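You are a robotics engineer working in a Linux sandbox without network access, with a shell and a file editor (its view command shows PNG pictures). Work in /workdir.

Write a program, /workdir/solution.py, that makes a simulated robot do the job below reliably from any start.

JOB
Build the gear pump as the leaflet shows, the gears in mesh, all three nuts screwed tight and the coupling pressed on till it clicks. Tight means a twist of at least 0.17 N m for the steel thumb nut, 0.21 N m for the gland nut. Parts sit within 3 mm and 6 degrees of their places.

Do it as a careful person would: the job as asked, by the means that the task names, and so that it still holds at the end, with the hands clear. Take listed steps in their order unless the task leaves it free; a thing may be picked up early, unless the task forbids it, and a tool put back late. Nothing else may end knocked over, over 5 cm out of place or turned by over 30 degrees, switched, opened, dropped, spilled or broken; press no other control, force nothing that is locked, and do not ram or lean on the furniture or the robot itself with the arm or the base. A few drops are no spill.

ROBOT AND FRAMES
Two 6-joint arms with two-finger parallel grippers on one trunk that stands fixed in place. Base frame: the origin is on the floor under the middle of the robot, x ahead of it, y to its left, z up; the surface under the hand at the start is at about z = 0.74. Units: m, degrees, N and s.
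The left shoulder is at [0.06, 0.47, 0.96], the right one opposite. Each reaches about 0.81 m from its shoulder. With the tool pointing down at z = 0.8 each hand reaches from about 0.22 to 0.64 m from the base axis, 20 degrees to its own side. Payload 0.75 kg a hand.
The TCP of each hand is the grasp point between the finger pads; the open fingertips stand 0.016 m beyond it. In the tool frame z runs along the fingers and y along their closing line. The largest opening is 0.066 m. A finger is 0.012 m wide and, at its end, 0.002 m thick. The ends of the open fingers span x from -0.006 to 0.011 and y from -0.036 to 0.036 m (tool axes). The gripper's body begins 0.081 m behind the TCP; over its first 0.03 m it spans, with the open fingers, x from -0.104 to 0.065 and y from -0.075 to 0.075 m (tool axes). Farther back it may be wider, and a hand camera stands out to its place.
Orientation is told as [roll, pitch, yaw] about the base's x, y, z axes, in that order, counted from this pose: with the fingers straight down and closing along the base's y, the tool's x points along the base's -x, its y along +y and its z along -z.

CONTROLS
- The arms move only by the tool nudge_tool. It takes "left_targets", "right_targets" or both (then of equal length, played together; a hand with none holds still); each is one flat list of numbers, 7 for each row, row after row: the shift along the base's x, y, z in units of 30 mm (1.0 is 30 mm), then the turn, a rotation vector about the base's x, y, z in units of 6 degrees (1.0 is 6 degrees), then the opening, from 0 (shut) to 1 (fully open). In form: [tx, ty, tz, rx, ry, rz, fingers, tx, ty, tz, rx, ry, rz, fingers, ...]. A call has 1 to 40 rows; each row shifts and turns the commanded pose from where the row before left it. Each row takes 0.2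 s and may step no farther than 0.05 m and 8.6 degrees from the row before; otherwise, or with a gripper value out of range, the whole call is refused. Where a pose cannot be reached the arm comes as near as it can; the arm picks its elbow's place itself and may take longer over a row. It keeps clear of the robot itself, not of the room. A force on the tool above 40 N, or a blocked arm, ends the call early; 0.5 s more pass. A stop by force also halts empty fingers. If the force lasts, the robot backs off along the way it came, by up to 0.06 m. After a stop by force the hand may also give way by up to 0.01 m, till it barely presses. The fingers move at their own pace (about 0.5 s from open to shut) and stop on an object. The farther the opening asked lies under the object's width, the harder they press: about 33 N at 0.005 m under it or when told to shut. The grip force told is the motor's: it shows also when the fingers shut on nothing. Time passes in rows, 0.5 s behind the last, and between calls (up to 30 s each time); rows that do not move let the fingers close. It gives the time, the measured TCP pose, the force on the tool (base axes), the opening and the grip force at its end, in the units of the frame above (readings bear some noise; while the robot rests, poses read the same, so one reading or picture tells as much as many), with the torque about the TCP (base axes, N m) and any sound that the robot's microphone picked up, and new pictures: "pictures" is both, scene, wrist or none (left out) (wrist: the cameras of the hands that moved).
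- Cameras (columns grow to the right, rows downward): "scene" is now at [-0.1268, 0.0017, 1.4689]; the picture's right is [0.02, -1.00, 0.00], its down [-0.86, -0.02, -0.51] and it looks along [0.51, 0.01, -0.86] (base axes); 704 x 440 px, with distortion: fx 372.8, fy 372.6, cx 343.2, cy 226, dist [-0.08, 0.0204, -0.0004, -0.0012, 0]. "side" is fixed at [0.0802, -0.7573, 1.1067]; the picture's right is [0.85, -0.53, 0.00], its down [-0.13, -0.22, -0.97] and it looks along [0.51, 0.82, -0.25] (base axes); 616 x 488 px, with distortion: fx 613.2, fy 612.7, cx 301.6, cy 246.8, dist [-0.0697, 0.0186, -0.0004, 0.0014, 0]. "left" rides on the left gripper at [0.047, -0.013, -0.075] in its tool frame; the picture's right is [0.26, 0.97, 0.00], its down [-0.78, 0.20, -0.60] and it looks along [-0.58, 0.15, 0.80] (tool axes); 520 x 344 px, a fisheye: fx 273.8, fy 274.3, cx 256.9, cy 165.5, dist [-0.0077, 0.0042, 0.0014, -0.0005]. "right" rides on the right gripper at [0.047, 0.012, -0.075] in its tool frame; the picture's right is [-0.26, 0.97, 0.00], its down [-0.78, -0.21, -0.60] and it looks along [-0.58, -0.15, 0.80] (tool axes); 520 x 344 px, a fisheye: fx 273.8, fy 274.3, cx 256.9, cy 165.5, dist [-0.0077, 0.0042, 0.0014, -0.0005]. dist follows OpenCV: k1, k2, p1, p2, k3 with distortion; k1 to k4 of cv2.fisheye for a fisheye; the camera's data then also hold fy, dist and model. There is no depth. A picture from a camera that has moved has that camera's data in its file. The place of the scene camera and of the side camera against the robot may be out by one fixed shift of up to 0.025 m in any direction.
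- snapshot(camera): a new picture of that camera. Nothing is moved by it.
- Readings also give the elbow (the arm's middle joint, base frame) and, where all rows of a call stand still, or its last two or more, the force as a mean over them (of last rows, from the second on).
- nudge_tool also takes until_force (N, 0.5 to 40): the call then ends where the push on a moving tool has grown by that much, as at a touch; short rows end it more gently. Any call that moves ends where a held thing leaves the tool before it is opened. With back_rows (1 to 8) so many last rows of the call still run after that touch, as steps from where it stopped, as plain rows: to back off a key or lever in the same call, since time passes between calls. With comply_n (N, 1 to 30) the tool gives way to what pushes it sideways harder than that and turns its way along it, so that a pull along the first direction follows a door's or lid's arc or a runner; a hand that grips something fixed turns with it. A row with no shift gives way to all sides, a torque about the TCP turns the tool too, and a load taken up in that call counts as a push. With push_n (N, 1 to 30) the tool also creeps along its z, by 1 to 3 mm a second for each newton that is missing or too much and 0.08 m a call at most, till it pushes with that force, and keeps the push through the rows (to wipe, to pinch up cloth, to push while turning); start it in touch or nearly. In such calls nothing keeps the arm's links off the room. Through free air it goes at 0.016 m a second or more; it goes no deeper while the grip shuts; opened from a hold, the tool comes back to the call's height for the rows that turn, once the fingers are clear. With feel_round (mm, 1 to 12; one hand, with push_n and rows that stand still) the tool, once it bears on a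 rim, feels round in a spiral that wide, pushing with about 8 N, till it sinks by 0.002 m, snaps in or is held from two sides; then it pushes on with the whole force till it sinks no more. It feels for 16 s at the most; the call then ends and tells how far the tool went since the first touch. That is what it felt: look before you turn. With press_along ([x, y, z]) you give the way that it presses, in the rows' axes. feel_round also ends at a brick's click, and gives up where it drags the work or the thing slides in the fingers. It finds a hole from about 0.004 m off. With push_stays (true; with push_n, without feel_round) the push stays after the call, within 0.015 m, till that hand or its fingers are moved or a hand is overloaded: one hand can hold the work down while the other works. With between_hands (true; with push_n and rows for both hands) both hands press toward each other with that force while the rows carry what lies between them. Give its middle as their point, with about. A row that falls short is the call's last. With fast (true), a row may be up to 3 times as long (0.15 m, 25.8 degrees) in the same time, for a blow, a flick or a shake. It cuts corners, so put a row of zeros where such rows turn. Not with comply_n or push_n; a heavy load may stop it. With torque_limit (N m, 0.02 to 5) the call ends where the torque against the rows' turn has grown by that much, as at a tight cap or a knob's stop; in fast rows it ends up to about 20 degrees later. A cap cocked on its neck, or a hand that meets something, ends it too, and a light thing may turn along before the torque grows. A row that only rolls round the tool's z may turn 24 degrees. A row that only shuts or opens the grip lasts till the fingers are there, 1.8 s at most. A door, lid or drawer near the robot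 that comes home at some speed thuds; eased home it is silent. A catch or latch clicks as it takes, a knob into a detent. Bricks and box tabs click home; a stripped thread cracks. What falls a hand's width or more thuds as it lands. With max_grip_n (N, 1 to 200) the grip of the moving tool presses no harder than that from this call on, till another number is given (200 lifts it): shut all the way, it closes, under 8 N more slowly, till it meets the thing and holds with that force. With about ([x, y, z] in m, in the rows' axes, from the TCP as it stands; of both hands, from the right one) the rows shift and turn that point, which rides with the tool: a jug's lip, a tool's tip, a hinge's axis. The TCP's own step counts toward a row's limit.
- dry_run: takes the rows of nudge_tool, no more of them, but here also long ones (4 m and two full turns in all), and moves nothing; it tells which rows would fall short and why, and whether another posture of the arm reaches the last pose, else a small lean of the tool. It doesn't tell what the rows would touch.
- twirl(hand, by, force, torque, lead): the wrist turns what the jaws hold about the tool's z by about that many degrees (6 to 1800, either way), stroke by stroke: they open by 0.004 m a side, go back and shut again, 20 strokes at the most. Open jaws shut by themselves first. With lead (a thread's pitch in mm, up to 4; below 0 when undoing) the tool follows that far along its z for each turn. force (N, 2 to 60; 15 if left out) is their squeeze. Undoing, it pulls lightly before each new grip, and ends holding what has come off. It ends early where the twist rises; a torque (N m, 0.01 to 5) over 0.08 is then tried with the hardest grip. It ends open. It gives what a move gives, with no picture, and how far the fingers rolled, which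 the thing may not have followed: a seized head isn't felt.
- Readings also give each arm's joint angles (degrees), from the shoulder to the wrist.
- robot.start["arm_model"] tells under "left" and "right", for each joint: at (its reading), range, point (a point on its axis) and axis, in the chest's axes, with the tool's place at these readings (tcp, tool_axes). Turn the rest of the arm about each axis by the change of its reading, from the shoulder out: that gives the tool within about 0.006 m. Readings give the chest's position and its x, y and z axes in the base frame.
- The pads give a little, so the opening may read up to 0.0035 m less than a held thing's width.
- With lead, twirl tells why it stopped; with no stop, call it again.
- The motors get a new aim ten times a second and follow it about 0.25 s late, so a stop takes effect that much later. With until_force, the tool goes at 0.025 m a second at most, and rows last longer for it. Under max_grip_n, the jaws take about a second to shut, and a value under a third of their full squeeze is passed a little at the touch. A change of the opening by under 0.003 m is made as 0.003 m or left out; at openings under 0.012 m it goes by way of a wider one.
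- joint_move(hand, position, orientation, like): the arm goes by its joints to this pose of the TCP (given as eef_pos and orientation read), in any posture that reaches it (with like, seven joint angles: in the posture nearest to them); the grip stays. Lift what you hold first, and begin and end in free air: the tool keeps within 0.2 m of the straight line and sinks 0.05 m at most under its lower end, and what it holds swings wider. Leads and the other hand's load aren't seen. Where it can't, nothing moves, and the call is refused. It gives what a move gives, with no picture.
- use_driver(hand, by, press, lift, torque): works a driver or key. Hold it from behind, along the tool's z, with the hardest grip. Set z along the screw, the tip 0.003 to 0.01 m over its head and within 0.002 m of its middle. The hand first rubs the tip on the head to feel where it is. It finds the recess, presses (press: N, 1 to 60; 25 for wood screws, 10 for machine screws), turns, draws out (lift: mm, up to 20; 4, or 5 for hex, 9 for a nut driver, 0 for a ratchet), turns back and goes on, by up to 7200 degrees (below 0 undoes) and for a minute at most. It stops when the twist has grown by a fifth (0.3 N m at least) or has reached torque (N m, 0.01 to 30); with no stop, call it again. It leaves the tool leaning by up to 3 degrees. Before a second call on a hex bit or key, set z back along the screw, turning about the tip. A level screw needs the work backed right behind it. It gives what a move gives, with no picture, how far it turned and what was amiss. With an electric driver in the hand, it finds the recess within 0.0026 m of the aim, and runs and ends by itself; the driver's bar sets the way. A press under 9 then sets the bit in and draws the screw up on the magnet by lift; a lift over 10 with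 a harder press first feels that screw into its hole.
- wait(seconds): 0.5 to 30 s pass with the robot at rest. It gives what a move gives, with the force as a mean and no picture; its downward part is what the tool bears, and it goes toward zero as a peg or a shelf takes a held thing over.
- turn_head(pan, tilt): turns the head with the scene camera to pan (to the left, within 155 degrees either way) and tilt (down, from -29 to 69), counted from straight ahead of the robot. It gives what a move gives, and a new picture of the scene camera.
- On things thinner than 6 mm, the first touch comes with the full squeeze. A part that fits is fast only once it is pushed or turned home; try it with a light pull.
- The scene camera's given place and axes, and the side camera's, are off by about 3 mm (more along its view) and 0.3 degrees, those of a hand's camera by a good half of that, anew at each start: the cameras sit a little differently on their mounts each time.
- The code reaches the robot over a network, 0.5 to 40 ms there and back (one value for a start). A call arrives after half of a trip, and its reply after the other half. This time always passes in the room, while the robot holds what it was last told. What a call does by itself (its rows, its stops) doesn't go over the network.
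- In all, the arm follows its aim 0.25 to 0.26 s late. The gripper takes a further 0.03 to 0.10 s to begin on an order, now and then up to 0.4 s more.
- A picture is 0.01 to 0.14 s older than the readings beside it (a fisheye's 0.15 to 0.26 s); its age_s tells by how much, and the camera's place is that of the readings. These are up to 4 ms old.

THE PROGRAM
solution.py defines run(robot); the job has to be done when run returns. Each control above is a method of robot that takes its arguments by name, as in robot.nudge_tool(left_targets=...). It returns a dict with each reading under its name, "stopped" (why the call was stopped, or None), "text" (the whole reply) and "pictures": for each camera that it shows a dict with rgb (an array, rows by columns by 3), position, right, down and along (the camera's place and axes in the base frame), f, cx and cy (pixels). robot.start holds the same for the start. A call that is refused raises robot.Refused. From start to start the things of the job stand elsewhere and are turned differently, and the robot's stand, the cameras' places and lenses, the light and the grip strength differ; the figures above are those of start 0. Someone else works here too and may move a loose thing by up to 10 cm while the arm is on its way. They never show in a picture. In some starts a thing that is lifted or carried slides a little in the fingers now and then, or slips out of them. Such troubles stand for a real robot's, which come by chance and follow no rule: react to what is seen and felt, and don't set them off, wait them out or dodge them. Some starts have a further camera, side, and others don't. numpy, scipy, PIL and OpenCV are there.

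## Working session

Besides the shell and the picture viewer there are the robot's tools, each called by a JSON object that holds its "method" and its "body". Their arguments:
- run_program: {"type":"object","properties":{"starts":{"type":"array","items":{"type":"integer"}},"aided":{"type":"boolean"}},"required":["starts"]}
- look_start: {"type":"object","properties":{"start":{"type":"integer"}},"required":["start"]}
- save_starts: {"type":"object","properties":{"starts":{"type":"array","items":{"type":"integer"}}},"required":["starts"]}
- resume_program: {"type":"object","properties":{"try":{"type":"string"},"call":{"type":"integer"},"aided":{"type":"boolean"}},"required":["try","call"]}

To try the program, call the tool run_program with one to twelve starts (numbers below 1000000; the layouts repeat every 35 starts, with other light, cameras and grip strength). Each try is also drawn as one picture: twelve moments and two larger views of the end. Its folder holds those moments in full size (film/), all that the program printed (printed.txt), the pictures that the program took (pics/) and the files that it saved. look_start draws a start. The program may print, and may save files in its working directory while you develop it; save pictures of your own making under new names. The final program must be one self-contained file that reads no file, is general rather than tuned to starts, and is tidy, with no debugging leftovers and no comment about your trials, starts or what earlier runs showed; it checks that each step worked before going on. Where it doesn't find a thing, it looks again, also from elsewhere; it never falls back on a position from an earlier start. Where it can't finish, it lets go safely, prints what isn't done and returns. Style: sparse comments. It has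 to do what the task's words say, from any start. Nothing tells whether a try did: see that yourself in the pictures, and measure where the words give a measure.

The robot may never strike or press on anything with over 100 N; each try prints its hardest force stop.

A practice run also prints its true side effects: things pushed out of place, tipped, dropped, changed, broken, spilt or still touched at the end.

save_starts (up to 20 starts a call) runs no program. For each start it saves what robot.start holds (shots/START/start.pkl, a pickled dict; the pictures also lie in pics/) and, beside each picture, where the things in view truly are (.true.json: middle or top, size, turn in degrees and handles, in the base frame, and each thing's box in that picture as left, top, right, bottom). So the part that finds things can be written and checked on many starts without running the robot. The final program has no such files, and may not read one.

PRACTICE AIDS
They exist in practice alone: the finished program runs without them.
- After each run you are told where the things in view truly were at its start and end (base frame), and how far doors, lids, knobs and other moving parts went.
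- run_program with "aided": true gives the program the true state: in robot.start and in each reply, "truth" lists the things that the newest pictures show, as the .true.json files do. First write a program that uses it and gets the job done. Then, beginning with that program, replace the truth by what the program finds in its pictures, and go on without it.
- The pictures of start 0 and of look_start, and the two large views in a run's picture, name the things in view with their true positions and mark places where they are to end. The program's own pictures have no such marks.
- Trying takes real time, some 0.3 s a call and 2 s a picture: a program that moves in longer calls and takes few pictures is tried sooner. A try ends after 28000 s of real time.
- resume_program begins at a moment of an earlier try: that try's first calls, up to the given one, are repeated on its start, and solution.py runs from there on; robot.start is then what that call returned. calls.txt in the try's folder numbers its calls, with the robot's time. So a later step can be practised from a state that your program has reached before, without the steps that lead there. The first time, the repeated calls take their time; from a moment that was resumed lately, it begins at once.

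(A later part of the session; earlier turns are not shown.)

```bash
cd /workdir && cat src/h_handling.py
```

```text
# ---------------------------------------------------------------- handling a part

class Mouth:
    """Where a point of a held part is to go in; offsets in mm are along the way in, across it and up."""

    JIGGLES = [(0, 0, 0), (-1.5, 0, 0), (0, 1.5, 1), (0, -1.5, -1), (2, 0, 0), (-2, 3, -1.5), (-2, -3, 1.5), (-4, 0, 0)]

    def __init__(self, part, place, way=None):
        self.part, self.arm, self.place = part, part.arm, place
        self.target = apply(place, np.multiply(part.lead, MM))
        out = rot(UP * (bearing(self.target - self.arm.chain.shoulder) if way is None else way))[:, 0]
        self.axes = np.array([out, np.cross(UP, out), UP])
        self.tilt = self.axes[1] * part.tilt * DEG

    def at(self, *offset, tilt=1.0, yaw=0.0):
        pose = turned(turned(self.place, self.target, UP * yaw), self.target, self.tilt * tilt)
        return shifted(pose, np.array(offset) @ self.axes * MM) @ inv(self.part.held)

    def miss(self):
        return self.axes @ (apply(self.part.where(), np.multiply(self.part.lead, MM)) - self.target) / MM

    def press(self, poses):
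        """A move in touch; where it is stopped, the readings tell how far it got."""
        with contextlib.suppress(Blocked):
            self.arm.follow(poses, free=False)

    def rake(self, side):
        """Lands short of the mouth and draws the part over it till it drops in."""
        arm, short, dip = self.arm, self.part.short, self.part.dip
        arm.line(self.at(-short - 0.7, side, 4), 0.003)
        aside = side - 0.5 * (self.miss()[1] - side)
        self.press([self.at(-short + 0.1 * k, aside, 4 - 1.75 * k) for k in range(1, 5)])
        stalls = 0
        for _ in range(int((short + 6) / 1.3)):
            x, y, z = self.miss()
            if z < -dip or x > 2.5 or stalls > (0 if z < -1.5 else 2):
                break
            arm.slide(np.array([1.3, 0.5 * (side - y), -0.4]) @ self.axes * MM, 0.0004)
            now = self.miss()
            stalls = stalls + 1 if now[0] < x + 0.4 else 0
            if now[0] > -1.3 or stalls and now[2] < -0.8:
                self.ease()
        return self.miss()[2] < -0.8

    def ease(self):
        """Takes the load off the mouth's far wall, whose friction may be holding the part up."""
        arm, aim = self.arm, self.arm.aim
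        if self.miss()[2] > -self.part.dip:
            arm.drive([np.where(np.arange(6) == ELBOW, arm.q + sum(arm.band(arm.q)), aim)], still=1)
        if self.miss()[2] > -self.part.dip:
            arm.drive([aim])

    def hanging(self, offset, shoulder):
        """The pose at offset, pitched so that the shoulder, which can't lift a heavy part out here, stays put."""
        chain, pose, point = self.arm.chain, self.at(*offset), self.target + np.array(offset) @ self.axes * MM
        angles = [chain.solve(turned(pose, point, self.axes[1] * t * DEG), self.arm.q, chain.true) for t in (0, 1)]
        if angles[0] is None or angles[1] is None:
            return pose
        pitch = np.clip((shoulder - angles[0][1]) / (angles[1][1] - angles[0][1]), -3, 3)
        return turned(pose, point, self.axes[1] * pitch * DEG)

    def peck(self, tries=16):
        """Sets the part down again and again, each time where the mouth is likeliest to be."""
        arm, grid, bias = self.arm, np.mgrid[-4:4.1:0.2, -4:4.1:0.2], np.zeros(2)
        odds = sum(share * np.exp(-(grid ** 2).sum(0) / 2 / s ** 2) / s ** 2 for share, s in ((0.8, 0.7), (0.2, 1.8)))
        rest = arm.chain.solve(self.at(-0.5, 0, 1), arm.q, arm.chain.true)[1]
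        for _ in range(tries):
            aim = grid.reshape(2, -1)[:, ndimage.gaussian_filter(odds, 4, mode="constant").argmax()] + bias
            shoulder = max(arm.q[1], rest)
            for up in (4, 7, 10):
                miss = self.miss()
                way = [*miss[:2], max(miss[2], 2)], [*(miss[:2] + aim) / 2, up], [*aim, up]
                self.press([self.hanging(offset, shoulder) for offset in way])
                if self.miss()[2] > 1.5:
                    break
            shoulder = max(arm.q[1], rest)
            self.press([self.hanging([*aim, z], shoulder) for z in np.linspace(self.miss()[2], -6, 6)[1:]])
            miss = self.miss()
            if -2.5 < miss[2] < -1 or miss[2] > 1.2:
                self.press([self.hanging([*miss[:2], z], shoulder) for z in (-7, -9)])
                miss = self.miss()
            if miss[2] < -2.5 and self.depth() > 2.5:
                return True
            odds *= 1 - 0.85 / (1 + np.exp((np.hypot(grid[0] - miss[0], grid[1] - miss[1]) - 1.2) / 0.15))
            bias += 0.4 * (aim - bias - miss[:2])
        return False

    def level(self):
        """Sets a tilted part upright in the mouth."""
        x, y, z = self.miss()
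        self.press([self.at(x * t, y * t, max(z - 4 + 3 * t, -self.part.depth - 1), tilt=t) for t in np.linspace(1, 0, 6)[1:]])

    def settle(self, patience):
        """Lowers the part stride by stride, and jiggles it where it sticks."""
        depth, deepest, stuck = self.part.depth, self.miss()[2], 0
        while deepest > 1 - depth and stuck < patience:
            (x, y, z), (dx, dy, yaw) = self.miss(), self.JIGGLES[stuck]
            goal = np.array([0.4 * x - 0.8 + dx, 0.4 * y + dy, max(z - 5, -depth - 2)])
            self.press([self.at(*goal * t + np.array([x, y, z]) * (1 - t), tilt=0, yaw=yaw * DEG) for t in (0.35, 0.7, 1)])
            z = self.miss()[2]
            deepest, stuck = min(deepest, z), 0 if z < deepest - 1.2 else stuck + 1

    def depth(self):
        """How deep the part is in, after a look at whether it has given way in the fingers."""
        self.part.review(self.arm.look())
        return -self.miss()[2]


class Part(Thing):
    """A round part. In mm: the jaws span width, their tips stand grip over its foot, and it is led in by its point
    lead, which lands short of the mouth; drop is from there to its seat, of which it is lowered by depth."""

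    lead, tilt, short, dip = (0, 0, 0), 0.0, 2.5, 1.0
    handle, period, gap, play, loose = (0, 0), None, 7.0, 2.5, True
    creep, swing, stray, trust = 3.0, 8.0, 5.0, 0.35

    def __init__(self, bench, arm, seat):
        super().__init__(self.shape)
        self.bench, self.arm, self.seat = bench, arm, bench.jig.pose @ frame(np.multiply(seat, MM))
        self.held = self.carrier = self.heading = self.lean = None
        bench.things.append(self)

    def where(self):
        return self.pose if self.held is None else self.carrier.pose @ self.held

    def grasp(self, pose, heading, lean):
        return pinch(apply(pose, np.array([*self.handle, self.grip]) * MM), heading, lean)

    def pick_out(self, sight, known):
        found = sight.search(self.shape, self.tints, [HERE], known)
        if self.pose is not None:
            found.sort(key=lambda f: -f[0] * (1 + (np.linalg.norm(f[1][:3, 3] - self.pose[:3, 3]) < 0.012)))
        return found[0][1] if found[0][0] > 0.15 else None

    def takes(self, arm, pose, lean, cloud, headings=None):
        return best_heading(arm, lambda h, a: self.grasp(pose, h, a), lean, hand((self.width + 12) * MM), cloud, headings)

    def puts(self, lean, cloud):
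        """Costs and headings for the hand at the seat, cheapest first."""
        low, found = shifted(self.seat, UP * max(0, self.drop - self.depth) * MM), []
        for heading in bearing(low[:3, 3] - self.arm.chain.shoulder) + np.arange(-56, 57, 4) * DEG:
            cost = best_heading(self.arm, lambda h, a: self.grasp(low, h, a), lean,
                                hand((self.width + self.gap) * MM), cloud, [heading])[0]
            if cost < np.inf:
                over = self.grasp(shifted(self.seat, UP * self.drop * MM), heading, lean - self.tilt * DEG)
                found.append((cost + strain(self.arm, over), heading))
        return sorted(f for f in found if f[0] < np.inf)

    def plan(self, pose):
        """The cost, the lean and the two headings for taking the part from pose to its seat."""
        cloud, best = self.bench.cloud(self), (np.inf, None, None, None)
        for lean in np.multiply(self.leans, DEG):
            for put, heading in self.puts(lean, cloud)[:8 if self.period else 1]:
                headings = None
                if self.period:
                    headings = heading + wrap(yaw_of(pose) - yaw_of(self.seat), self.period) + np.arange(-3, 5) * self.period
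                cost, take = self.takes(self.arm, pose, lean, cloud, headings) if put < best[0] else (np.inf, None)
                best = min(best, (put + 0.5 * cost, lean, take, heading), key=price)
        return best

    def fetch(self):
        if self.pose is None:
            self.bench.seek(self)
        if self.loose and self.plan(self.pose)[0] == np.inf:
            self.relay()
        cost, self.lean, take, self.heading = self.plan(self.pose)
        if cost == np.inf:
            raise Trouble(f"the {self.name} can't be reached")
        self.take(self.arm, take, self.lean)
        self.lift()

    def relay(self):
        """Stands the part where its own arm can take it."""
        bench = self.bench
        bench.refresh()
        if self.pose is None:
            raise Trouble(f"the {self.name} isn't seen")
        cloud, spots = bench.cloud(self), bench.free_spots(self, 0.045)
        for arm in (bench.other(self.arm), self.arm):
            far = np.max([np.linalg.norm(spots - a.chain.shoulder[:2], axis=1) for a in (arm, self.arm)], 0)
            for lean in np.array([35, 40, 25, 45]) * DEG:
                cost, take = self.takes(arm, self.pose, lean, cloud)
                for spot in spots[np.argsort(np.abs(far - 0.55))[:12]] if cost < np.inf else ():
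                    place = upright([*spot, TABLE])
                    cost, put = self.takes(arm, place, lean, cloud)
                    if cost < np.inf and self.plan(place)[0] < np.inf:
                        self.take(arm, take, lean)
                        self.lift()
                        return self.put_down(self.facing([*spot, TABLE], put, lean))
        raise Trouble(f"the {self.name} can't be reached")

    def sight(self, view):
        if not self.bench.spot(view, self):
            self.pose = None
            raise Trouble(f"the {self.name} isn't where it was")

    def take(self, arm, heading, lean):
        bench, turn = self.bench, heading - yaw_of(self.pose)

        def over(height, back=0.0):
            pose = self.grasp(self.pose, yaw_of(self.pose) + turn, lean)
            return shifted(pose, UP * height - pose[:3, 2] * back)

        self.carrier, arm.opening = arm, min((self.width + 16) * MM, arm.OPEN)
        bench.travel(arm, over(0, 0.03))
        arm.line(over(0.028, 0.035), 0.02)
        view, self.doubt = arm.look(), max(self.doubt, self.stray)
        self.sight(view)
        bench.spot_near(view, self, 0.07)
        if hand((self.width + 10) * MM).clearance(over(0), bench.cloud(self)) < 0:
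            raise Trouble(f"something stands too near the {self.name}")
        arm.line(over(0.03))
        arm.line(over(0.016), 0.005)
        self.sight(arm.look())
        arm.descend(over(0))
        bench.spot(arm.look(), self)
        if np.linalg.norm((arm.pose - over(0))[:2, 3]) > 2 * MM:
            arm.line(over(0), 0.002)
        if arm.pose[2, 3] > over(1.5 * MM)[2, 3]:
            arm.descend(over(0), pace=0.002)
        arm.shut(self.width * MM)
        self.note_grip()
        self.pose = None

    def note_grip(self):
        self.held = self.centred(inv(self.carrier.pose) @ self.pose)

    def centred(self, held):
        """The jaws centre a round part and set it parallel to themselves."""
        pivot = frame(UP * (self.grip + 4) * MM)
        T = held @ pivot
        return frame(T[:3, 3] * [1, 0, 1], rot(np.cross(T[:3, 2], unit(T[:3, 2] * [1, 0, 1]))) @ T[:3, :3]) @ inv(pivot)

    def lift(self):
        self.carrier.carry(self.weight, apply(self.held, UP * 0.008))
        self.carrier.rise(0.02)
        self.carrier.rise(0.03, 0.015)
        return self.review(self.carrier.look())

    def review(self, view):
        """Measures how the part sits in the fingers, in which it may have slid or swung."""
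        arm, pivot = self.carrier, frame(np.array([*self.handle, self.grip + 4]) * MM)
        guess, things, screens = self.where() @ pivot, [(self.shape, inv(pivot))], self.bench.screens(view, self)
        axes = np.kron(np.eye(2), guess[:3, :3].T @ rot(UP * heading_of(arm.pose)))

        def attempt(pitch, forward, up, swing, *search):
            cov = axes @ spread(forward, 0.3, up, 1, swing, self.spin) @ axes.T
            return fit(view, guess @ step(axes[:, 4] * pitch * DEG), cov, things, screens, *search)

        near = attempt(0, 0.5, 0.5, min(5, self.swing), 4, 3)
        pitches = np.array([0, -1, 1, -2, 2])[:1 + 2 * (near.support < 0.6) + 2 * (near.support < 0.35)] * self.swing
        far = best_fit(attempt(pitch, self.creep, 4, self.swing, 22, 5) for pitch in pitches)
        moved = (far.pose - guess)[:3, 3] / MM
        odd = np.linalg.norm(moved[:2]) + max(0, moved[2])
        found = far if far.support > near.support + 0.08 + 0.035 * odd else near
        if found.support > self.trust:
            self.held = self.centred(inv(arm.pose) @ found.pose @ inv(pivot))
        return found.support > self.trust

    def swung(self):
        return abs(np.arccos(-self.held[2, 2]) - self.lean)

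    def travel(self, goal):
        self.bench.travel(self.carrier, goal, self.carrier.pose[2, 3] - self.where()[2, 3])

    def facing(self, point, heading, lean):
        """The held part's pose at point when the hand has that heading."""
        return upright(point, yaw_of(leaning([0, 0, 0], heading, lean) @ self.held))

    def put_down(self, place):
        arm = self.carrier
        self.travel(place @ inv(self.held))
        arm.line(shifted(place, UP * 0.025) @ inv(self.held))
        self.review(arm.look())
        arm.line(shifted(place, UP * 0.01) @ inv(self.held), 0.005)
        arm.descend(shifted(place, UP * -1.5 * MM) @ inv(self.held), pace=0.003)
        if self.where()[2, 3] > place[2, 3] + 1.5 * MM:
            arm.descend(shifted(place, UP * -1.5 * MM) @ inv(self.held), pace=0.002)
        self.leave()

    def leave(self):
        self.release(upright([*self.where()[:2, 3], TABLE], yaw_of(self.where())), 12.0)
        self.doubt = 3.0

    def release(self, pose, gap):
        arm, self.held, self.pose = self.carrier, None, pose
        arm.open((self.width + gap) * MM)
        arm.carry(0)
        arm.rise(0.016, 0.004)
        arm.rise(0.012, 0.012, 0.025)

    def mouth(self, attempt=0):
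        place = self.facing(self.seat[:3, 3] + UP * self.drop * MM, self.heading, self.lean)
        return Mouth(self, place, self.heading if self.tilt else None)

    def hover(self, mouth, *offset, pace=0.004):
        self.arm.line(mouth.at(*offset), pace)
        view = self.arm.look()
        self.bench.see_jig(self.arm, view)
        self.review(view)

    def insert(self):
        """Brings the held part into its mouth."""
        self.travel(self.mouth().at(-3, 0, 45))
        self.hover(self.mouth(), -3, 0, 28, pace=0.012)
        for attempt, side in enumerate((0, 0, 0.9, -0.9, 1.8, -1.8)):
            mouth = self.mouth(attempt)
            self.arm.line(mouth.at(-self.short - 1, side, 18), 0.005)
            self.hover(mouth, -self.short - 1, side, 10)
            if self.loose and (attempt == 4 or self.swung() > (10 if attempt else 16) * DEG):
                break
            if mouth.rake(side):
                if self.tilt:
                    mouth.level()
                mouth.settle(4)
                if mouth.depth() > self.enough:
                    return mouth
            self.arm.rise(max(0, 8 - mouth.miss()[2]) * MM, 0.003)
        if self.loose:
            self.set_aside()
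        raise Trouble(f"the {self.name} doesn't go on")

    def put_on(self):
        self.insert()
        self.release(upright(self.seat[:3, 3], yaw_of(self.where())), self.gap)

    def height(self, view, most=16.0):
        """How far the part stands over its seat, in mm, or None where it isn't seen there."""
        screens, yaw = self.bench.screens(view, self), yaw_of(self.seat if self.pose is None else self.pose)
        found = max((fit(view, upright(self.seat[:3, 3] + UP * z * MM, yaw), spread(0.6, 0.6, 1, 0.6, 0.6, 2 * self.spin),
                         [(self.shape, HERE)], screens, reach=2.5) for z in np.arange(0, most, 1.5)),
                    key=lambda f: f.support * f.count / (f.count + 10))
        if found.support < 0.4 or found.count < 8:
            return None
        self.pose = found.pose
        return (found.pose[2, 3] - self.seat[2, 3]) / MM

    def seated(self):
        """Whether the camera shows the part in its seat. If it isn't seen there at all, its place is unknown."""
        seen = False
        for turn in (None, 15, -20):
            view = self.arm.look() if turn is None else self.bench.overlook(self.arm, self.seat[:3, 3], turn, 28, 0.17)
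            self.bench.see_jig(self.arm, view)
            height = self.height(view)
            if height is not None and height < self.play:
                return True
            seen |= height is not None
        self.pose = self.pose if seen else None
        print(f"{self.name}: it isn't in its seat")
        return False

    def finish(self):
        self.pose, self.loose = upright(self.seat[:3, 3], yaw_of(self.pose)), False

    def attempt(self):
        """Fetches the part and puts it on; tells whether it is then found in its seat."""
        try:
            if self.held is not None and self.carrier is not self.arm:
                self.set_aside()
            if self.held is None:
                self.fetch()
            self.put_on()
        except Slipped as trouble:
            print(f"{self.name}: {trouble}")
            at_seat = self.held is not None and np.linalg.norm((self.where() - self.seat)[:2, 3]) < 0.02
            self.release(None if self.held is not None else self.pose, 14.0)
            if not at_seat:
                return False
        return self.seated()

    def mount(self):
        for _ in range(8):
            try:
                if self.attempt():
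                    break
            except Trouble as trouble:
                print(f"{self.name}: {trouble}")
        else:
            raise Trouble(f"the {self.name} couldn't be put on")
        self.finish()

    def set_aside(self):
        arm, cloud, spots = self.carrier, self.bench.cloud(self), self.bench.free_spots(self, 0.045)
        lean = np.clip(np.arccos(-self.held[2, 2]), 25 * DEG, 50 * DEG)
        for spot in spots[np.argsort(np.linalg.norm(spots - self.where()[:2, 3], axis=1))[::5]]:
            cost, heading = self.takes(arm, upright([*spot, TABLE]), lean, cloud)
            if cost < np.inf:
                turn = (leaning([0, 0, 0], heading, lean) @ self.held)[:3, :3]
                return self.put_down(frame([*spot, TABLE - (self.shape.cloud @ turn[2]).min(initial=0)], turn))
        raise Trouble(f"there's no room for the {self.name}")
```

```bash
cd /workdir && cat src/i_parts.py src/j_job.py
```

```text
# ---------------------------------------------------------------- the parts

class Bush(Part):
    name, shape, tints, width, grip, weight, leans = "bush", BUSH, ["black"], 15.3, 7, 0.05, (42,)
    drop, depth, enough, tilt, short, dip = 14, 4.5, 2.5, 8, 4.5, 2.5

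    def height(self, view, most=16.0):
        """A seated bush darkens its bore and leaves the face round it bright."""
        def shade(radius):
            ring = apply(self.seat, np.c_[circle(0, 0, radius), np.full(40, self.drop)] * MM)
            hidden = np.any([shape.hides(apply(inv(pose), view.pose[:3, 3]), apply(inv(pose), ring))
                             for shape, pose in self.bench.screens(view, self)], 0)
            uv = view.pixels(ring)
            return view.sample(view.rgb, uv).mean(1)[view.is_free(uv) & ~hidden]

        inside, outside = shade(5.8), shade(10.0)
        if min(len(inside), len(outside)) < 25:
            return None
        if np.percentile(inside, 80) < 0.45 * np.median(outside) < np.percentile(outside, 8):
            self.pose = self.seat
            return 0.0
        return super().height(view, most)


class Racked(Part):
    """A part that waits in the rack."""

    tilt, short, loose, width, gap, stray = 4, 3.0, False, 8.0, 6.0, 1.5

    def __init__(self, bench, arm, seat, slot):
        super().__init__(bench, arm, seat)
        self.slot = frame(np.multiply(slot, MM))
        self.pose = bench.rack.pose @ self.slot

    def sight(self, view):
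        self.bench.spot(view, self)

    def fetch(self):
        if self.pose is None:
            self.pose = self.bench.rack.pose @ self.slot
        super().fetch()


class Pin(Racked):
    name, shape, grip, weight, leans = "dowel pin", PIN, 18, 0.15, (40, 44, 48)
    drop, depth, enough, short, play, creep, swing = 14, 13, 4.5, 5.0, 3.0, 0.7, 1.5


class Gear(Racked):
    weight, leans, spin = 0.8, (34, 38, 42, 45), 1.5
    lead, drop, depth, enough = (0, 0, 12), 16, 16, 10

    def find_teeth(self, view):
        return self.bench.spot(view, self, [self.pose @ upright([0, 0, 0], a * DEG) for a in (0, 9, 18, 27)])


class DriveGear(Gear):
    name, shape, grip = "drive gear", DRIVE, 33


class IdlerGear(Gear):
    name, shape, grip, period = "idler gear", IDLER, 32, 36 * DEG

    def mount(self):
        drive = next(t for t in self.bench.things if isinstance(t, DriveGear))
        self.seat = upright(self.seat[:3, 3], 2 * yaw_of(self.bench.jig.pose) + 18 * DEG - yaw_of(drive.pose))
        super().mount()

    def mouth(self, attempt=0):
        """Turns a tooth toward a gap of the drive gear, and later beside that."""
        yaw = yaw_of(super().mouth().place)
        yaw += wrap(yaw_of(self.seat) - yaw, self.period) + (0, 0, 7, -7, 14, -14)[attempt] * DEG
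        return Mouth(self, upright(self.seat[:3, 3] + UP * self.drop * MM, yaw), self.heading)


class Plate(Part):
    """A heavy part. A grasp is a handle, a heading against the part's yaw and a lean. The first of grasps reaches
    the seat; pulls hold too weakly to lift."""

    tints, spin, trust, pulls = ["grey"], 1.0, 0.45, []

    def likeness(self, view, guess):
        """The plates share their outline; their edges tell which is which, and which way round."""
        fits = {t: best_fit(fit(view, guess @ upright([0, 0, 0], a), spread(3, 3, 0.5, 0.2, 0.2, 4), [(t.shape, HERE)],
                                search=2, reach=2) for a in (0, np.pi))
                for t in self.bench.things if t is self or t.loose and isinstance(t, Plate)}
        own = fits.pop(self)
        return own.merit / max([1] + [f.merit for f in fits.values()]) * (own.support > 0.45), own.pose

    def pick_out(self, sight, known):
        odds, pose = max((self.likeness(sight.view, guess) for score, guess in sight.search(CASE, self.tints, yaws(6), known)[:2]
                          if score > 0.15), key=price, default=(0, None))
        return upright([*pose[:2, 3], TABLE], yaw_of(pose)) if odds > 0.9 else None

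    def effort(self, arm, grasp, pose, cloud, reach=np.inf, gap=2 * MM):
        """The strain of a grasp; infinite where the hand has no room or is farther out than reach."""
        handle, turn, lean = grasp
        tool = pinch(apply(pose, np.array([*handle, self.grip]) * MM), yaw_of(pose) + turn * DEG, lean * DEG)
        cost = strain(arm, tool) if arm.out(tool) < reach else np.inf
        return cost if cost < np.inf and hand((self.width + 10) * MM).clearance(tool, cloud) > gap else np.inf

    def ready(self):
        return self.effort(self.arm, self.grasps[0], self.pose, self.bench.cloud(self), Arm.LIFTS) < np.inf

    def fetch(self):
        bench = self.bench
        if self.pose is not None and self.pose[2, 3] > TABLE + 0.03:
            self.take_by(self.arm, self.grasps[0])
            return self.arm.carry(self.weight, apply(self.held, UP * 0.008))
        bench.refresh()
        for _ in range(6):
            if self.pose is None:
                bench.seek(self)
            arm = self.arm if self.ready() else min(bench.left, bench.right, key=lambda a: a.out(self.pose))
            view = bench.overlook(arm, self.pose[:3, 3])
            turned_round = self.pose @ upright([0, 0, 0], np.pi)
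            if not bench.spot(view, self, [self.pose, turned_round]) or self.likeness(view, self.pose)[0] < 0.9:
                self.pose = None
                continue
            bench.spot_near(view, self, 0.16)
            if not self.ready():
                self.relay(arm)
            elif arm is self.arm:
                self.take_by(arm, self.grasps[0])
                return self.lift()
        raise Trouble(f"the {self.name} can't be lifted")

    def gap_to(self, tree, pose):
        return tree.query(apply(pose, self.shape.cloud[self.shape.cloud[:, 2] < 9 * MM])[:, :2])[0].min()

    def relay(self, arm):
        """Carries the part to where its own arm can lift it."""
        cloud = self.bench.cloud(self)
        starts = [(self.effort(arm, grasp, self.pose, cloud, Arm.LIFTS), grasp) for grasp in self.grasps]
        if min(cost for cost, _ in starts) == np.inf:
            return self.drag(arm)
        tree, goals = cKDTree(cloud[:, :2]), []
        for spot, turn in itertools.product(self.bench.free_spots(self, 0.04)[::2], (0, -20, 20)):
            place = upright([*spot, TABLE], yaw_of(self.seat) + turn * DEG)
            gap = self.gap_to(tree, place)
            if gap > 0.012 and spot[0] > 0.32:
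                cost = self.effort(self.arm, self.grasps[0], place, cloud, Arm.LIFTS - 0.012, 6 * MM)
                goals.append((cost + 10 * arm.out(place) - 20 * min(gap, 0.03), place))
        cost, grasp, place = cheapest((a + b + self.effort(arm, grasp, place, cloud, 0.66, 6 * MM), grasp, place)
                                      for a, grasp in starts if a < np.inf for b, place in sorted(goals, key=price)[:60])
        if cost == np.inf:
            raise Trouble(f"there's no room for the {self.name}")
        self.take_by(arm, grasp)
        self.lift()
        self.put_down(place)

    def drag(self, arm):
        """Draws the part over the table, till it can be lifted or as far as the way is clear."""
        cloud, start, best = self.bench.cloud(self), self.pose[:3, 3], (np.inf, None, None)
        tree, inward = cKDTree(cloud[:, :2]), unit((arm.chain.shoulder - start) * [1, 1, 0])
        least = min(6 * MM, self.gap_to(tree, self.pose) - MM)
        grasps = sorted(((self.effort(arm, grasp, self.pose, cloud), grasp) for grasp in self.grasps + self.pulls), key=price)
        for turn, aside, (cost, grasp) in itertools.product((0, 3, -3, 6, -6), (0, 20, -20, 40, -40), grasps):
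            way, there = [], False
            for length in np.arange(0.006, 0.2, 0.006) if cost < np.inf else ():
                pose = upright(start + rot(UP * aside * DEG) @ inward * length, yaw_of(self.pose) + turn * length)
                if there or self.gap_to(tree, pose) < least or self.effort(arm, grasp, pose, cloud) == np.inf:
                    break
                way.append(pose)
                there = any(self.effort(arm, other, pose, cloud, Arm.LIFTS - 0.012, 5 * MM) < 2.5 for other in self.grasps)
            if way:
                best = cheapest([best, (0 if there else arm.out(way[-1]), grasp, way)])
            if there:
                break
        cost, grasp, way = best
        if cost == np.inf:
            raise Trouble(f"there's no way to draw the {self.name} nearer")
        self.take_by(arm, grasp)
        arm.carry(0.6 * self.weight, apply(self.held, UP * 0.008))
        for k in range(0, len(way), 6):
            arm.follow([pose @ inv(self.held) for pose in way[k:k + 6]], free=False)
        self.leave()

    def take_by(self, arm, grasp):
        self.handle, turn, lean = grasp
        self.take(arm, yaw_of(self.pose) + turn * DEG, lean * DEG)

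    def lift(self):
        start, held = self.carrier.pose, self.held
        if not super().lift() or tilt_of(self.where()) > 10 * DEG:
            self.carrier.line(start, 0.005, free=False)
            self.held = held
            self.leave()
            raise Trouble(f"the {self.name} hangs askew")

    def note_grip(self):
        self.doubt = 2.0
        self.bench.spot(self.carrier.look(), self)
        self.held = inv(self.carrier.pose) @ self.pose

    def centred(self, held):
        return held

    def mouth(self, attempt=0):
        return Mouth(self, shifted(self.seat, UP * self.drop * MM))

    def put_on(self):
        mouth = self.mouth()
        if np.abs(mouth.miss()[:2]).max() > 20:
            self.approach(mouth)
        self.engage(mouth)
        mouth.settle(8)
        if mouth.depth() < self.enough:
            raise Trouble(f"the {self.name} sticks")
        self.release(self.seat, self.gap)

    def height(self, view, most=None):
        return super().height(view, self.drop - self.enough + 6)

    def finish(self):
        self.pose, self.loose, self.exact = self.seat, False, True


class Case(Plate):
    name, shape, width, grip, weight, gap = "gear case", CASE, 56.0, 2.5, 4.5, 10.0
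    grasps = [((0, 17), -90, 47)] + [((0, 0), turn, lean) for turn in (90, -90) for lean in (32, 38, 45)]
    lead, drop, depth, enough, short = (*STUD, 0), 38, 38, 8, 4.0

    def mouth(self, attempt=0):
        mouth = super().mouth()
        mouth.tilt = self.seat[:3, 0] * -4 * DEG
        return mouth

    def approach(self, mouth):
        self.travel(mouth.at(-7, 0, 45))
        self.hover(mouth, -7, 0, 28, pace=0.015)
        self.hover(mouth, -5.6, 0, 16, pace=0.006)
        mouth.rake(0)

    def engage(self, mouth):
        """Hooks the near end on its stud, then swings the far end over the other."""
        def far_end():
            relative = inv(mouth.place) @ self.where()
            return apply(relative, np.multiply(self.lead, -MM))[2] / MM, yaw_of(relative)

        if mouth.depth() < 2.5 and not mouth.peck():
            raise Trouble("the case doesn't find the near stud")
        x, y, z = mouth.miss()
        if far_end()[0] > 0:
            mouth.press([mouth.at(x, y, -6, tilt=t) for t in np.linspace(1, -0.25, 7)[1:]])
        for swing in (1, -1, 2, -2, 3, -3):
            if far_end()[0] < -2.5:
                mouth.depth()
                if far_end()[0] < -2.5:
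                    return
            mouth.press([mouth.at(x, y, -6, tilt=-0.25, yaw=a) for a in np.linspace(far_end()[1], swing * DEG, 6)[1:]])
        if far_end()[0] > -2.5:
            raise Trouble("the case doesn't find the far stud")


class Cover(Plate):
    name, shape, width, grip, weight, gap = "cover", COVER, 22.0, 12, 5.5, 8.0
    grasps = [(BORE, -48, 40)] + [(BORE, turn, lean) for turn in (45, -45, 90, -90) for lean in (35, 42, 48)]
    pulls = [(BORE, side * turn, lean) for side in (1, -1) for turn in (55, 70, 112, 135) for lean in (35, 42, 48)]
    lead, drop, depth, enough = (*BORE, 0), 54, 54, 47

    def approach(self, mouth):
        self.bench.travel(self.arm, mouth.at(-6, 0, 33), 0.048)
        self.hover(mouth, -4, 0, 20, pace=0.006)
        self.hover(mouth, -3, 0, 9)

    def engage(self, mouth):
        """The drive shaft gives way to a rake, so the cover is set down on it straight."""
        if mouth.miss()[2] > -2.5 and not mouth.peck():
            raise Trouble("the cover doesn't find the shaft")


class Seal(Part):
    name, shape, tints, width, grip, weight, leans = "seal", SEAL, ["green"], 14.5, 5.5, 0.05, (38,)
    drop, depth, enough, gap, play = 35, 32, 20, 9.0, 3.0


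class Nut(Part):
    """A nut that is stood on its thread and then turned down stroke by stroke."""

    gap = 8.0

    def sweep(self, lean):
        """The widest range of headings through which the hand can turn the nut."""
        arm, cloud = self.arm, self.bench.cloud(self)
        headings = bearing(self.seat[:3, 3] - arm.chain.shoulder) + np.arange(-55, 56, 5) * DEG

        def clear(heading, height):
            tool = self.grasp(shifted(self.seat, UP * height * MM), heading, lean)
            q = arm.chain.posture(tool)
            return (q is not None and q[2] > 44 * DEG and q[4] > 20 * DEG
                    and hand((self.width + self.gap) * MM).clearance(tool, cloud) > 1.5 * MM)

        labels, n = ndimage.label([clear(h, 0) and clear(h, self.thread) for h in headings])
        return headings[labels == 1 + np.bincount(labels)[1:].argmax()][[-1, 0]] if n else (0, 0)

    def finish(self):
        arm, self.loose = self.arm, False
        first, last, self.lean = max(((*self.sweep(lean), lean) for lean in np.array([39, 42, 36, 45]) * DEG),
                                     key=lambda s: round((s[0] - s[1]) / DEG))
        if first - last < 25 * DEG:
            raise Trouble(f"there's no room to turn the {self.name}")
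        height, free, twists = np.clip((self.pose[2, 3] - self.seat[2, 3]) / MM, 0, self.thread + 1), [], []
        advance = self.pitch * (first - last) / (2 * np.pi)

        def arc(start, end, z0, z1):
            return [self.grasp(shifted(self.seat, UP * (z0 + (z1 - z0) * t) * MM), start + (end - start) * t, self.lean)
                    for t in np.linspace(0, 1, int(abs(end - start) / (7.8 * DEG)) + 2)[1:]]

        def approach():
            arm.open((self.width + self.gap) * MM)
            tool = self.grasp(shifted(self.seat, UP * height * MM), first, self.lean)
            self.bench.travel(arm, tool)
            arm.line(shifted(tool, UP * 0.02), 0.01)
            arm.line(tool, 0.004)

        def stroke(stops):
            """The highest twist read. Once the pads slip it rises and falls with the knurl, hence the stops."""
            arm.shut(self.width * MM)
            way, read = arc(heading_of(arm.pose), last, height - 0.3, height - 1), []
            for poses in np.split(way, range(max(1, len(way) - stops), len(way))):
                arm.follow(poses, free=False)
                read.append(arm.twist)
            arm.open((self.width + self.gap) * MM)
            return max(read)

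        approach()
        for count in range(int(self.thread / advance * 1.5) + 16):
            try:
                if height > 1.2 or not free:
                    free.append(stroke(0))
                else:
                    twists.append(stroke(3) - np.median(free))
                height = max(0, height - advance)
                if count % 4 == 3:
                    seen = self.height(arm.look(), self.thread + 3)
                    height = height if seen is None else max(0, seen)
                if np.sum(np.array(twists) > self.torque + 0.04) == 3:
                    break
                arm.follow(arc(last, first, height, height))
                if count % 4 == 3:
                    arm.jump(arm.q)
            except Trouble as trouble:
                print(f"{self.name}: {trouble}")
                approach()
        arm.rise(0.012, 0.008, 0.025)
        if max(twists, default=0) < self.torque:
            raise Trouble(f"the {self.name} isn't tight")
        super().finish()


class ThumbNut(Nut):
    name, shape, tints, width, grip, weight = "thumb nut", NUT, ["grey"], 22.0, 7, 0.5
    drop, depth, enough, short, thread, play, pitch, torque = 12, 6, 3, 4.0, 6, 8.0, 1.0, 0.17

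    def __init__(self, bench, arm, seat):
        super().__init__(bench, arm, seat)
        self.leans = (38 if arm is bench.left else 42,)


class GlandNut(Nut):
    name, shape, tints, width, grip, weight, leans = "gland nut", GLAND, ["brass"], 29.8, 9, 0.8, (40,)
    drop, depth, enough, short, thread, play, pitch, torque = 22, 18, 14, 1.5, 4, 6.0, 1.5, 0.21


class Coupling(Part):
    name, shape, tints, width, grip, weight, leans = "coupling", COUPLING, ["orange"], 24.4, 9, 0.2, (40,)
    drop, depth, enough, gap = 13, 4, 1.5, 12.0

    def put_on(self):
        arm, mouth = self.arm, self.insert()
        arm.clicked = False
        for push in (4, 8, 12, 15, 18, 21, 24, 27):
            arm.push, z = push, mouth.miss()[2]
            arm.follow([mouth.at(0, 0, z - k) for k in (1, 2, 3)], free=False)
            if arm.clicked:
                break
        arm.push = 0.0
        arm.follow([mouth.at(0, 0, mouth.miss()[2])], free=False)
        if not arm.clicked:
            raise Trouble("the coupling doesn't click")
        self.release(upright(self.seat[:3, 3], yaw_of(self.where())), self.gap)


# ---------------------------------------------------------------- the job

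class Job:
    """The leaflet's steps, in their order."""

    def __init__(self, robot):
        self.bench, self.todo = Bench(robot), None

    def prepare(self):
        bench, left, right = self.bench, self.bench.left, self.bench.right
        sight = bench.find_fixtures()
        self.todo = [Bush(bench, left, (0, -BORE[1], 28)), Bush(bench, left, (0, BORE[1], 28)),
                     Pin(bench, left, (DOWEL[0], -DOWEL[1], 28), (0, -82.5, 2)),
                     Pin(bench, left, (*DOWEL, 28), (0, -34.5, 2)),
                     Case(bench, left, (0, 0, BODY_TOP)),
                     DriveGear(bench, left, (*BORE, 30), (0, 79.5, 4)),
                     IdlerGear(bench, left, (0, -BORE[1], 30), (0, 19.5, 4)),
                     Cover(bench, left, (0, 0, CASE_TOP)),
                     ThumbNut(bench, right, (0, -STUD[1], COVER_TOP)), ThumbNut(bench, left, (*STUD, COVER_TOP)),
                     Seal(bench, left, (*BORE, 77)), GlandNut(bench, left, (*BORE, 75)), Coupling(bench, left, (*BORE, 99))]
        bench.survey(sight, [part for part in self.todo if part.loose])
        bench.board = sight.board(bench.placed())
        bench.calibrate(right)
        bench.calibrate(left)
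        self.see_rack()

    def see_rack(self):
        bench, racked = self.bench, [part for part in self.todo if isinstance(part, Racked)]
        for turn in (10, 30, -10):
            view = bench.overlook(bench.left, bench.rack.pose[:3, 3], turn, 15, 0.2)
            found = fit(view, bench.rack.pose, spread(6, 6, 0.7, 0.2, 0.2, 2),
                        [(RACK, HERE)] + [(part.shape, part.slot) for part in racked], search=24, tries=5)
            if found.support > 0.35:
                bench.rack.pose = found.pose
                for part in racked:
                    part.pose, part.doubt = found.pose @ part.slot, 1.0
                if all([part.find_teeth(view) for part in racked if isinstance(part, Gear)]):
                    return
        raise Trouble("the gears aren't seen in the rack")

    def share_out(self, part):
        """Of two like parts, gives the next step the one that is easier to take."""
        for twin in self.todo[1:]:
            if type(twin) is type(part) and part.loose and twin.pose is not None:
                def cost(pose):
                    far = np.linalg.norm(pose[:3, 3] - part.arm.chain.shoulder) - np.linalg.norm(pose[:3, 3] - twin.arm.chain.shoulder)
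                    return min(part.plan(pose)[0], 100) + 100 * far

                if part.pose is None or cost(twin.pose) < cost(part.pose):
                    part.pose, part.doubt, twin.pose, twin.doubt = twin.pose, twin.doubt, part.pose, part.doubt

    def build(self):
        if self.todo is None:
            self.prepare()
        while self.todo:
            self.share_out(self.todo[0])
            self.todo[0].mount()
            self.todo.pop(0)

    def leave(self):
        for part in self.todo or ():
            if part.held is not None:
                try:
                    part.set_aside()
                except Trouble:
                    part.release(None, part.gap)
        self.bench.park(self.bench.left)
        self.bench.park(self.bench.right)


def run(robot):
    job = Job(robot)
    for stage in (job.build, job.leave):
        try:
            stage()
        except (Trouble, robot.Refused) as trouble:
            print(f"stopped: {trouble}")
    if job.todo is None or job.todo:
        print("not done:", ", ".join(part.name for part in job.todo) if job.todo else "the whole pump")
    else:
        print("the pump is built")
```

```bash
cd /workdir && ls runs | tail -80 | tr '\n' ' '; echo; for w in rays on_level SHOULDER TWIST BEND ROLL 'ELBOW' 'circle' 'bearing' 'tilt_of' 'cheapest' 'yaws' 'best_fit' 'pixels' 'lever' 'clicked' 'twist' 'force'; do echo "$w: $(cat src/*.py | grep -c "\b$w\b")"; done; cat tools/hooks.py; python3 -m pyflakes solution.py 2>&1 | head; df -h /workdir | tail -1
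```

```text
017_start1 017_start2 018_start2 019_start0 019_start2 020_start0 020_start2 021_start2 022_start2 023_start0 023_start2 023_start3 024_start0 025_start0 026_start0 027_start0 028_start0 029_start0 030_start0 031_start0 032_start2 033_start0 034_start0 035_start0 036_start0 037_start0 038_start0 039_start0 040_start0 041_start0 042_start0 043_start0 043_start1 043_start2 043_start3 044_start1 044_start4 044_start6 045_start0 045_start1 045_start2 045_start3 045_start4 045_start5 045_start6 045_start7 045_start8 045_start9 046_start0 046_start10 046_start11 046_start12 046_start13 046_start14 046_start15 046_start16 046_start5 046_start7 046_start8 046_start9 047_start0 047_start13 047_start14 047_start17 047_start18 047_start19 047_start20 047_start5 048_start17 048_start18 048_start19 048_start20 048_start21 048_start22 048_start23 048_start24 048_start25 048_start26 048_start27 048_start9 
rays: 2
on_level: 1
SHOULDER: 1
TWIST: 1
BEND: 1
ROLL: 1
ELBOW: 2
circle: 20
bearing: 6
tilt_of: 2
cheapest: 4
yaws: 4
best_fit: 6
pixels: 3
lever: 5
clicked: 5
twist: 6
force: 1


# ======== dev hooks (never part of the final file)
import pickle, os, sys, io, builtins, traceback
np.set_printoptions(precision=2, suppress=True, linewidth=220)
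def show(v6): return (np.asarray(v6) / np.repeat([MM, DEG], 3)).round(1)
class G: robot=None; job=None; fits=[]; npic=0; pics=True; stop=None; last={}
def log(*a):
    with open('log.txt','a') as f: builtins.print(*a,file=f)
def print(*a):
    log('!! #%d'%G.robot.n,*a); builtins.print('#%d'%G.robot.n,*a)
class Logged:
    def __init__(s, robot):
        s.r = robot; s.start = robot.start; s.Refused = robot.Refused; s.n = 0; s.last = robot.start
    def __getattr__(s, name):
        f = getattr(s.r, name)
        def call(**k):
            try: r = f(**k)
            except s.Refused as e:
                log('   #',s.n,name,'REFUSED',e); raise
            s.n += 1; s.last = r
            extra = [l for l in r['text'].split('\n') if not l.startswith(('left_', 'right_', 'chest', 'head pan', 'time:', 'left joints', 'right joints', 'truth', 'stops so far'))]
            if r.get('stopped') or (extra and name not in ('snapshot', 'turn_head')): log('   #', s.n, name, '|', ' / '.join(extra)[:300])
            if r.get('pictures') and r.get('truth') is not None: pickle.dump((s.n,r['truth']),open('truth.pkl','ab'))
            return r
        return call
def bright(v): return (255*(v.rgb/max(120,np.percentile(v.rgb,98))).clip(0,1)**.7).astype(np.uint8)
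def draw(v,items,scale=2,text=''):
    im=bright(v); im[v.free==0]=(im[v.free==0]*[.8,.8,1]).astype(np.uint8)
    im=cv2.resize(im,None,fx=scale,fy=scale,interpolation=cv2.INTER_CUBIC)
    for pose,things,screens in items:
        o=Outline(v,inv(v.pose)@pose,things,[(s,inv(pose)@p) for s,p in screens])
        if not len(o):continue
        off,q=o.match(v,1.5)
        for u,a,b in zip(o.uv,off,q):
            p=(u+.5)*scale-.5
            cv2.circle(im,(int(p[0]*16),int(p[1]*16)),12,(0,255,0) if abs(a)<.8 and b>.4 else (255,0,0),-1,cv2.LINE_AA,4)
    cv2.putText(im,text,(3,14),0,.5,(255,255,0),1,cv2.LINE_AA)
    return im
SHAPES={k:v for k,v in globals().items() if isinstance(v,Shape)}
def shape_name(s): return next((k for k,v in SHAPES.items() if v is s),'?')
_fit=fit
def fit(view,guess,cov,things,screens=(),*a,**k):
    f=_fit(view,guess,cov,things,screens,*a,**k); G.fits.append((view,view.pose.copy(),guess,things,screens,f)); del G.fits[:-40]; return f
def shown(tag,pick=None,extra=''):
    if not G.fits: return log('   ',tag,extra)
    view,vp,guess,things,screens,f=pick or max(G.fits,key=lambda r:r[5].count*r[5].support)
    G.npic+=1; os.makedirs('dbg',exist_ok=True); now,view.pose=view.pose,vp; A=getattr(view,'arm',None)
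    cv2.imwrite('dbg/%03d.jpg'%G.npic,draw(view,[(f.pose,things,screens)],text='%d #%d %s %.2f'%(G.npic,G.robot.n,tag,f.support))[...,::-1],[1,85]); view.pose=now
    pickle.dump(dict(n=G.npic,call=G.robot.n,name=tag,sum=int(view.rgb.sum(dtype=float)),pose=vp,guess=guess,found=f.pose,support=f.support,count=f.count,
       things=[(shape_name(s),p) for s,p in things],screens=[(shape_name(s),p) for s,p in screens],**(A or {})),open('views.pkl','ab'))
    log('    fit #%d'%G.robot.n,tag,show(unstep(inv(G.fits[0][2])@f.pose)),'%.2f %d pic %d'%(f.support,f.count,G.npic),extra)
TRUE={'bush':'carbon bush','cover':'pump cover','thumb nut':'steel thumb nut','seal':'shaft seal','coupling':'shaft coupling'}
def tru(part):
    if not hasattr(part,'name') or G.robot.last.get('truth') is None: return ''
    T=[t for t in G.robot.last['truth'] if t['name']==TRUE.get(part.name,part.name)]
    if not T: return 'TRUE unseen'
    W=frame([.575,.03,.74])@inv(part.bench.jig.pose); P=W@(part.where() if part.where() is not None else part.seat)
    t=min(T,key=lambda t:np.linalg.norm(np.array(t['centre'])-P[:3,3])); mid=apply(P,[0,0,part.shape.cloud[:,2].max()/2])
    return 'TRUE at %s foot %.0f tilt %s yaw %s | mine-true %s'%(((np.array(t['centre'])-[.575,.03,0])[:2]/MM).round(0),(t['foot_top_z'][0]-.74)/MM,t['tilt'],t['yaw'],((mid-t['centre'])/MM).round(1))
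def after(cls,name):
    def deco(g):
        f=cls.__dict__[name]
        def w(s,*a,**k):
            G.fits=[]; r=f(s,*a,**k); g(s,r,*a,**k); return r
        setattr(cls,name,w)
    return deco
@after(Arm,'look')
def _(s,v): v.arm=dict(lens=s.lens,width=s.width,tool=s.pose,q=s.q,side=s.side)
@after(Bench,'see_jig')
def _(s,r,arm,view): shown('jig',G.fits[-1],'ok' if r else 'NO')
@after(Bench,'spot')
def _(s,r,view,thing,*a,**k): shown('spot '+thing.name,None,('ok ' if r else 'NO ')+tru(thing))
@after(Part,'review')
def _(s,r,view):
    n,f=G.fits[0],max(G.fits[1:],key=lambda r:r[5].count*r[5].support)
    mv=(f[5].pose-n[2])[:3,3]/MM
    shown('held '+s.name,f if f[5].support>n[5].support+.08+.035*(np.linalg.norm(mv[:2])+max(0,mv[2])) else n,'near %.2f far %.2f lean %.1f '%(n[5].support,f[5].support,tilt_of(inv(s.held)@frame(R=DOWN))/DEG)+tru(s))
@after(Part,'height')
def _(s,r,*a): shown('height '+s.name,max(G.fits,key=lambda r:r[5].support*r[5].count/(r[5].count+10)),'-> %s '%(r if r is None else round(r,1))+tru(s))
@after(Bush,'height')
def _(s,r,view,*a):
    if not G.fits: G.fits=[(view,view.pose,s.seat,[(BUSH,HERE)],(),Fit(s.seat))]; shown('shade',None,'-> %s '%r+tru(s))
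@after(Bench,'find_fixtures')
def _(s,r): shown('fixtures',None,'jig %s rack %s shift %s'%(show(unstep(s.jig.pose)),show(unstep(s.rack.pose)),s.eye_shift/MM))
@after(Bench,'survey')
def _(s,r,sight,parts):
    for p in parts: log('    survey #%d'%G.robot.n,p.name,None if p.pose is None else show(unstep(p.pose))[[0,1,5]],tru(p))
@after(Job,'see_rack')
def _(s,r): log('    rack',show(unstep(inv(s.bench.jig.pose)@s.bench.rack.pose)),'teeth',[round(wrap(yaw_of(p.pose),36*DEG)/DEG,1) for p in s.todo if isinstance(p,Gear)])
@after(Arm,'shut')
def _(s,r,span): pass
G.mouth=None
def before(cls,name):
    def deco(g):
        f=cls.__dict__[name]
        def w(s,*a,**k): g(s,*a,**k); return f(s,*a,**k)
        setattr(cls,name,w)
    return deco
@after(Mouth,'__init__')
def _(s,r,*a): G.mouth=s
@before(Part,'take')
def _(s,arm,heading,lean,*a): log('  take #%d'%G.robot.n,s.name,arm.side,'heading %.0f lean %.0f'%(heading/DEG,lean/DEG),'put',s.heading and round(s.heading/DEG),show(unstep(s.pose))[[0,1,5]])
def shutlog(s):
    A=s.carrier; log('  shut #%d'%G.robot.n,((A.pose[:3,3]-s.grasp(s.pose,heading_of(A.pose),tilt_of(A.pose@frame(R=DOWN)))[:3,3])/MM).round(1),'w %.1f'%(A.width/MM),A.reply[A.side+'_grasp_force'])
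before(Part,'note_grip')(shutlog); before(Plate,'note_grip')(shutlog)
for _n in('relay','put_down','insert','release','set_aside'):
    before(Part,_n)(lambda s,*a,_n=_n,**k:log('  %s #%d'%(_n,G.robot.n),s.name))
@before(Plate,'drag')
def _(s,arm): log('  drag #%d'%G.robot.n,s.name,show(unstep(s.where()))[[0,1,5]])
@after(Nut,'sweep')
def _(s,r,lean): log('  sweep',round(lean/DEG),np.array(r)/DEG)
@after(Bench,'refresh')
def _(s,r): pass
_drive=Arm.drive
def drive(s,aims,still=0,**o):
    try: _drive(s,aims,still,**o)
    finally:
        m,h=s.band(s.q); f=sys._getframe(1); names=[]
        while f and len(names)<9: names.append(f.f_code.co_name); f=f.f_back
        by=[n for n in names if n not in('w','track','follow','drive','<lambda>','press')]
        pickle.dump(dict(n=G.robot.n,side=s.side,t=s.reply['time'],aim=s.aim,q=s.q,m=m,h=h,F=s.force,M=s.reply[s.side+'_moment'],pose=s.pose,rows=len(aims),w=s.width,stop=s.reply['stopped'],by='/'.join(by[:2]),weight=s.weight),open('drive.pkl','ab'))
        M=G.mouth
        if len(aims) and M is not None and M.part.held is not None and M.arm is s and M.miss()[2]<35 and np.abs(M.miss()[:2]).max()<20:
            log('      #%d %-14s'%(G.robot.n,'/'.join(by[:2])),M.miss().round(1),(rotvec(M.part.where()[:3,:3]@M.place[:3,:3].T)@M.axes.T/DEG).round(1),'F',s.force.round(0))
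        elif len(aims) and by[0] in('finish','stroke') and s.span:
            p=G.job.todo[0]; log('      #%d stroke t%.0f'%(G.robot.n,s.reply['time']),((apply(s.pose,TIP)-p.seat[:3,3])/MM).round(1),'h %.1f'%(heading_of(s.pose)/DEG),'F',s.force.round(0),'M',s.reply[s.side+'_moment'],'w %.1f'%(s.width/MM))
Arm.drive=drive
def persistent(o):
    if isinstance(o,Logged): return 'robot'
    if isinstance(o,Shape): return 'S'+shape_name(o)
    if isinstance(o,type) and globals().get(o.__name__) is o and o.__name__ not in('Rotation',): return 'C'+o.__name__
    if isinstance(o,dict) and 'stopped' in o and 'text' in o or o is G.robot.start: return 'reply'
class Saver(pickle.Pickler):
    def persistent_id(s,o): return persistent(o)
    def reducer_override(s,o):
        if persistent(type(o)): return blank,(type(o),),o.__dict__
        return NotImplemented
import copyreg
blank=copyreg.__newobj__
class Loader(pickle.Unpickler):
    def persistent_load(s,k): return G.robot if k=='robot' else G.robot.start if k=='reply' else globals()[k[1:]]
def save_state(name):
    os.makedirs('states',exist_ok=True)
    with open('states/%04d_%s.pkl'%(G.robot.n,name.replace(' ','_')),'wb') as f: Saver(f,4).dump((G.robot.n,G.npic,G.job))
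class Enough(Exception): pass
@before(Part,'mount')
def _(s):
    log('STEP',s.name,'#%d t%.0f'%(G.robot.n,G.robot.last['time'])); G.mouth=None
    if G.job.todo[0] is s: save_state(s.name)
    if G.stop==s.name: raise Trouble('dev stop')
_init=Job.__init__
def init(s,robot):
    G.job=s
    if 'BLOB' not in globals(): return _init(s,robot)
    import base64,zlib
    jobs=[Loader(io.BytesIO(zlib.decompress(base64.b64decode(b)))).load() for b in BLOB]
    robot.n,G.npic,job=min(jobs,key=lambda j:sum(np.abs(a.q/DEG-np.delete(robot.start[a.side+'_joint angles'],2)).sum() for a in(j[2].bench.left,j[2].bench.right)))
    s.__dict__.update(job.__dict__)
    for a in(s.bench.left,s.bench.right): a.note(robot.start); a.lost=True
Job.__init__=init
_run=run
def run(robot):
    G.robot=Logged(robot)
    try: _run(G.robot)
    except Exception: log(traceback.format_exc()); raise
    log('END #%d t%.0f'%(G.robot.n,G.robot.last['time']))
python3.13: No module named pyflakes
/dev/vda        252G  5.0G   77G   7% /
```

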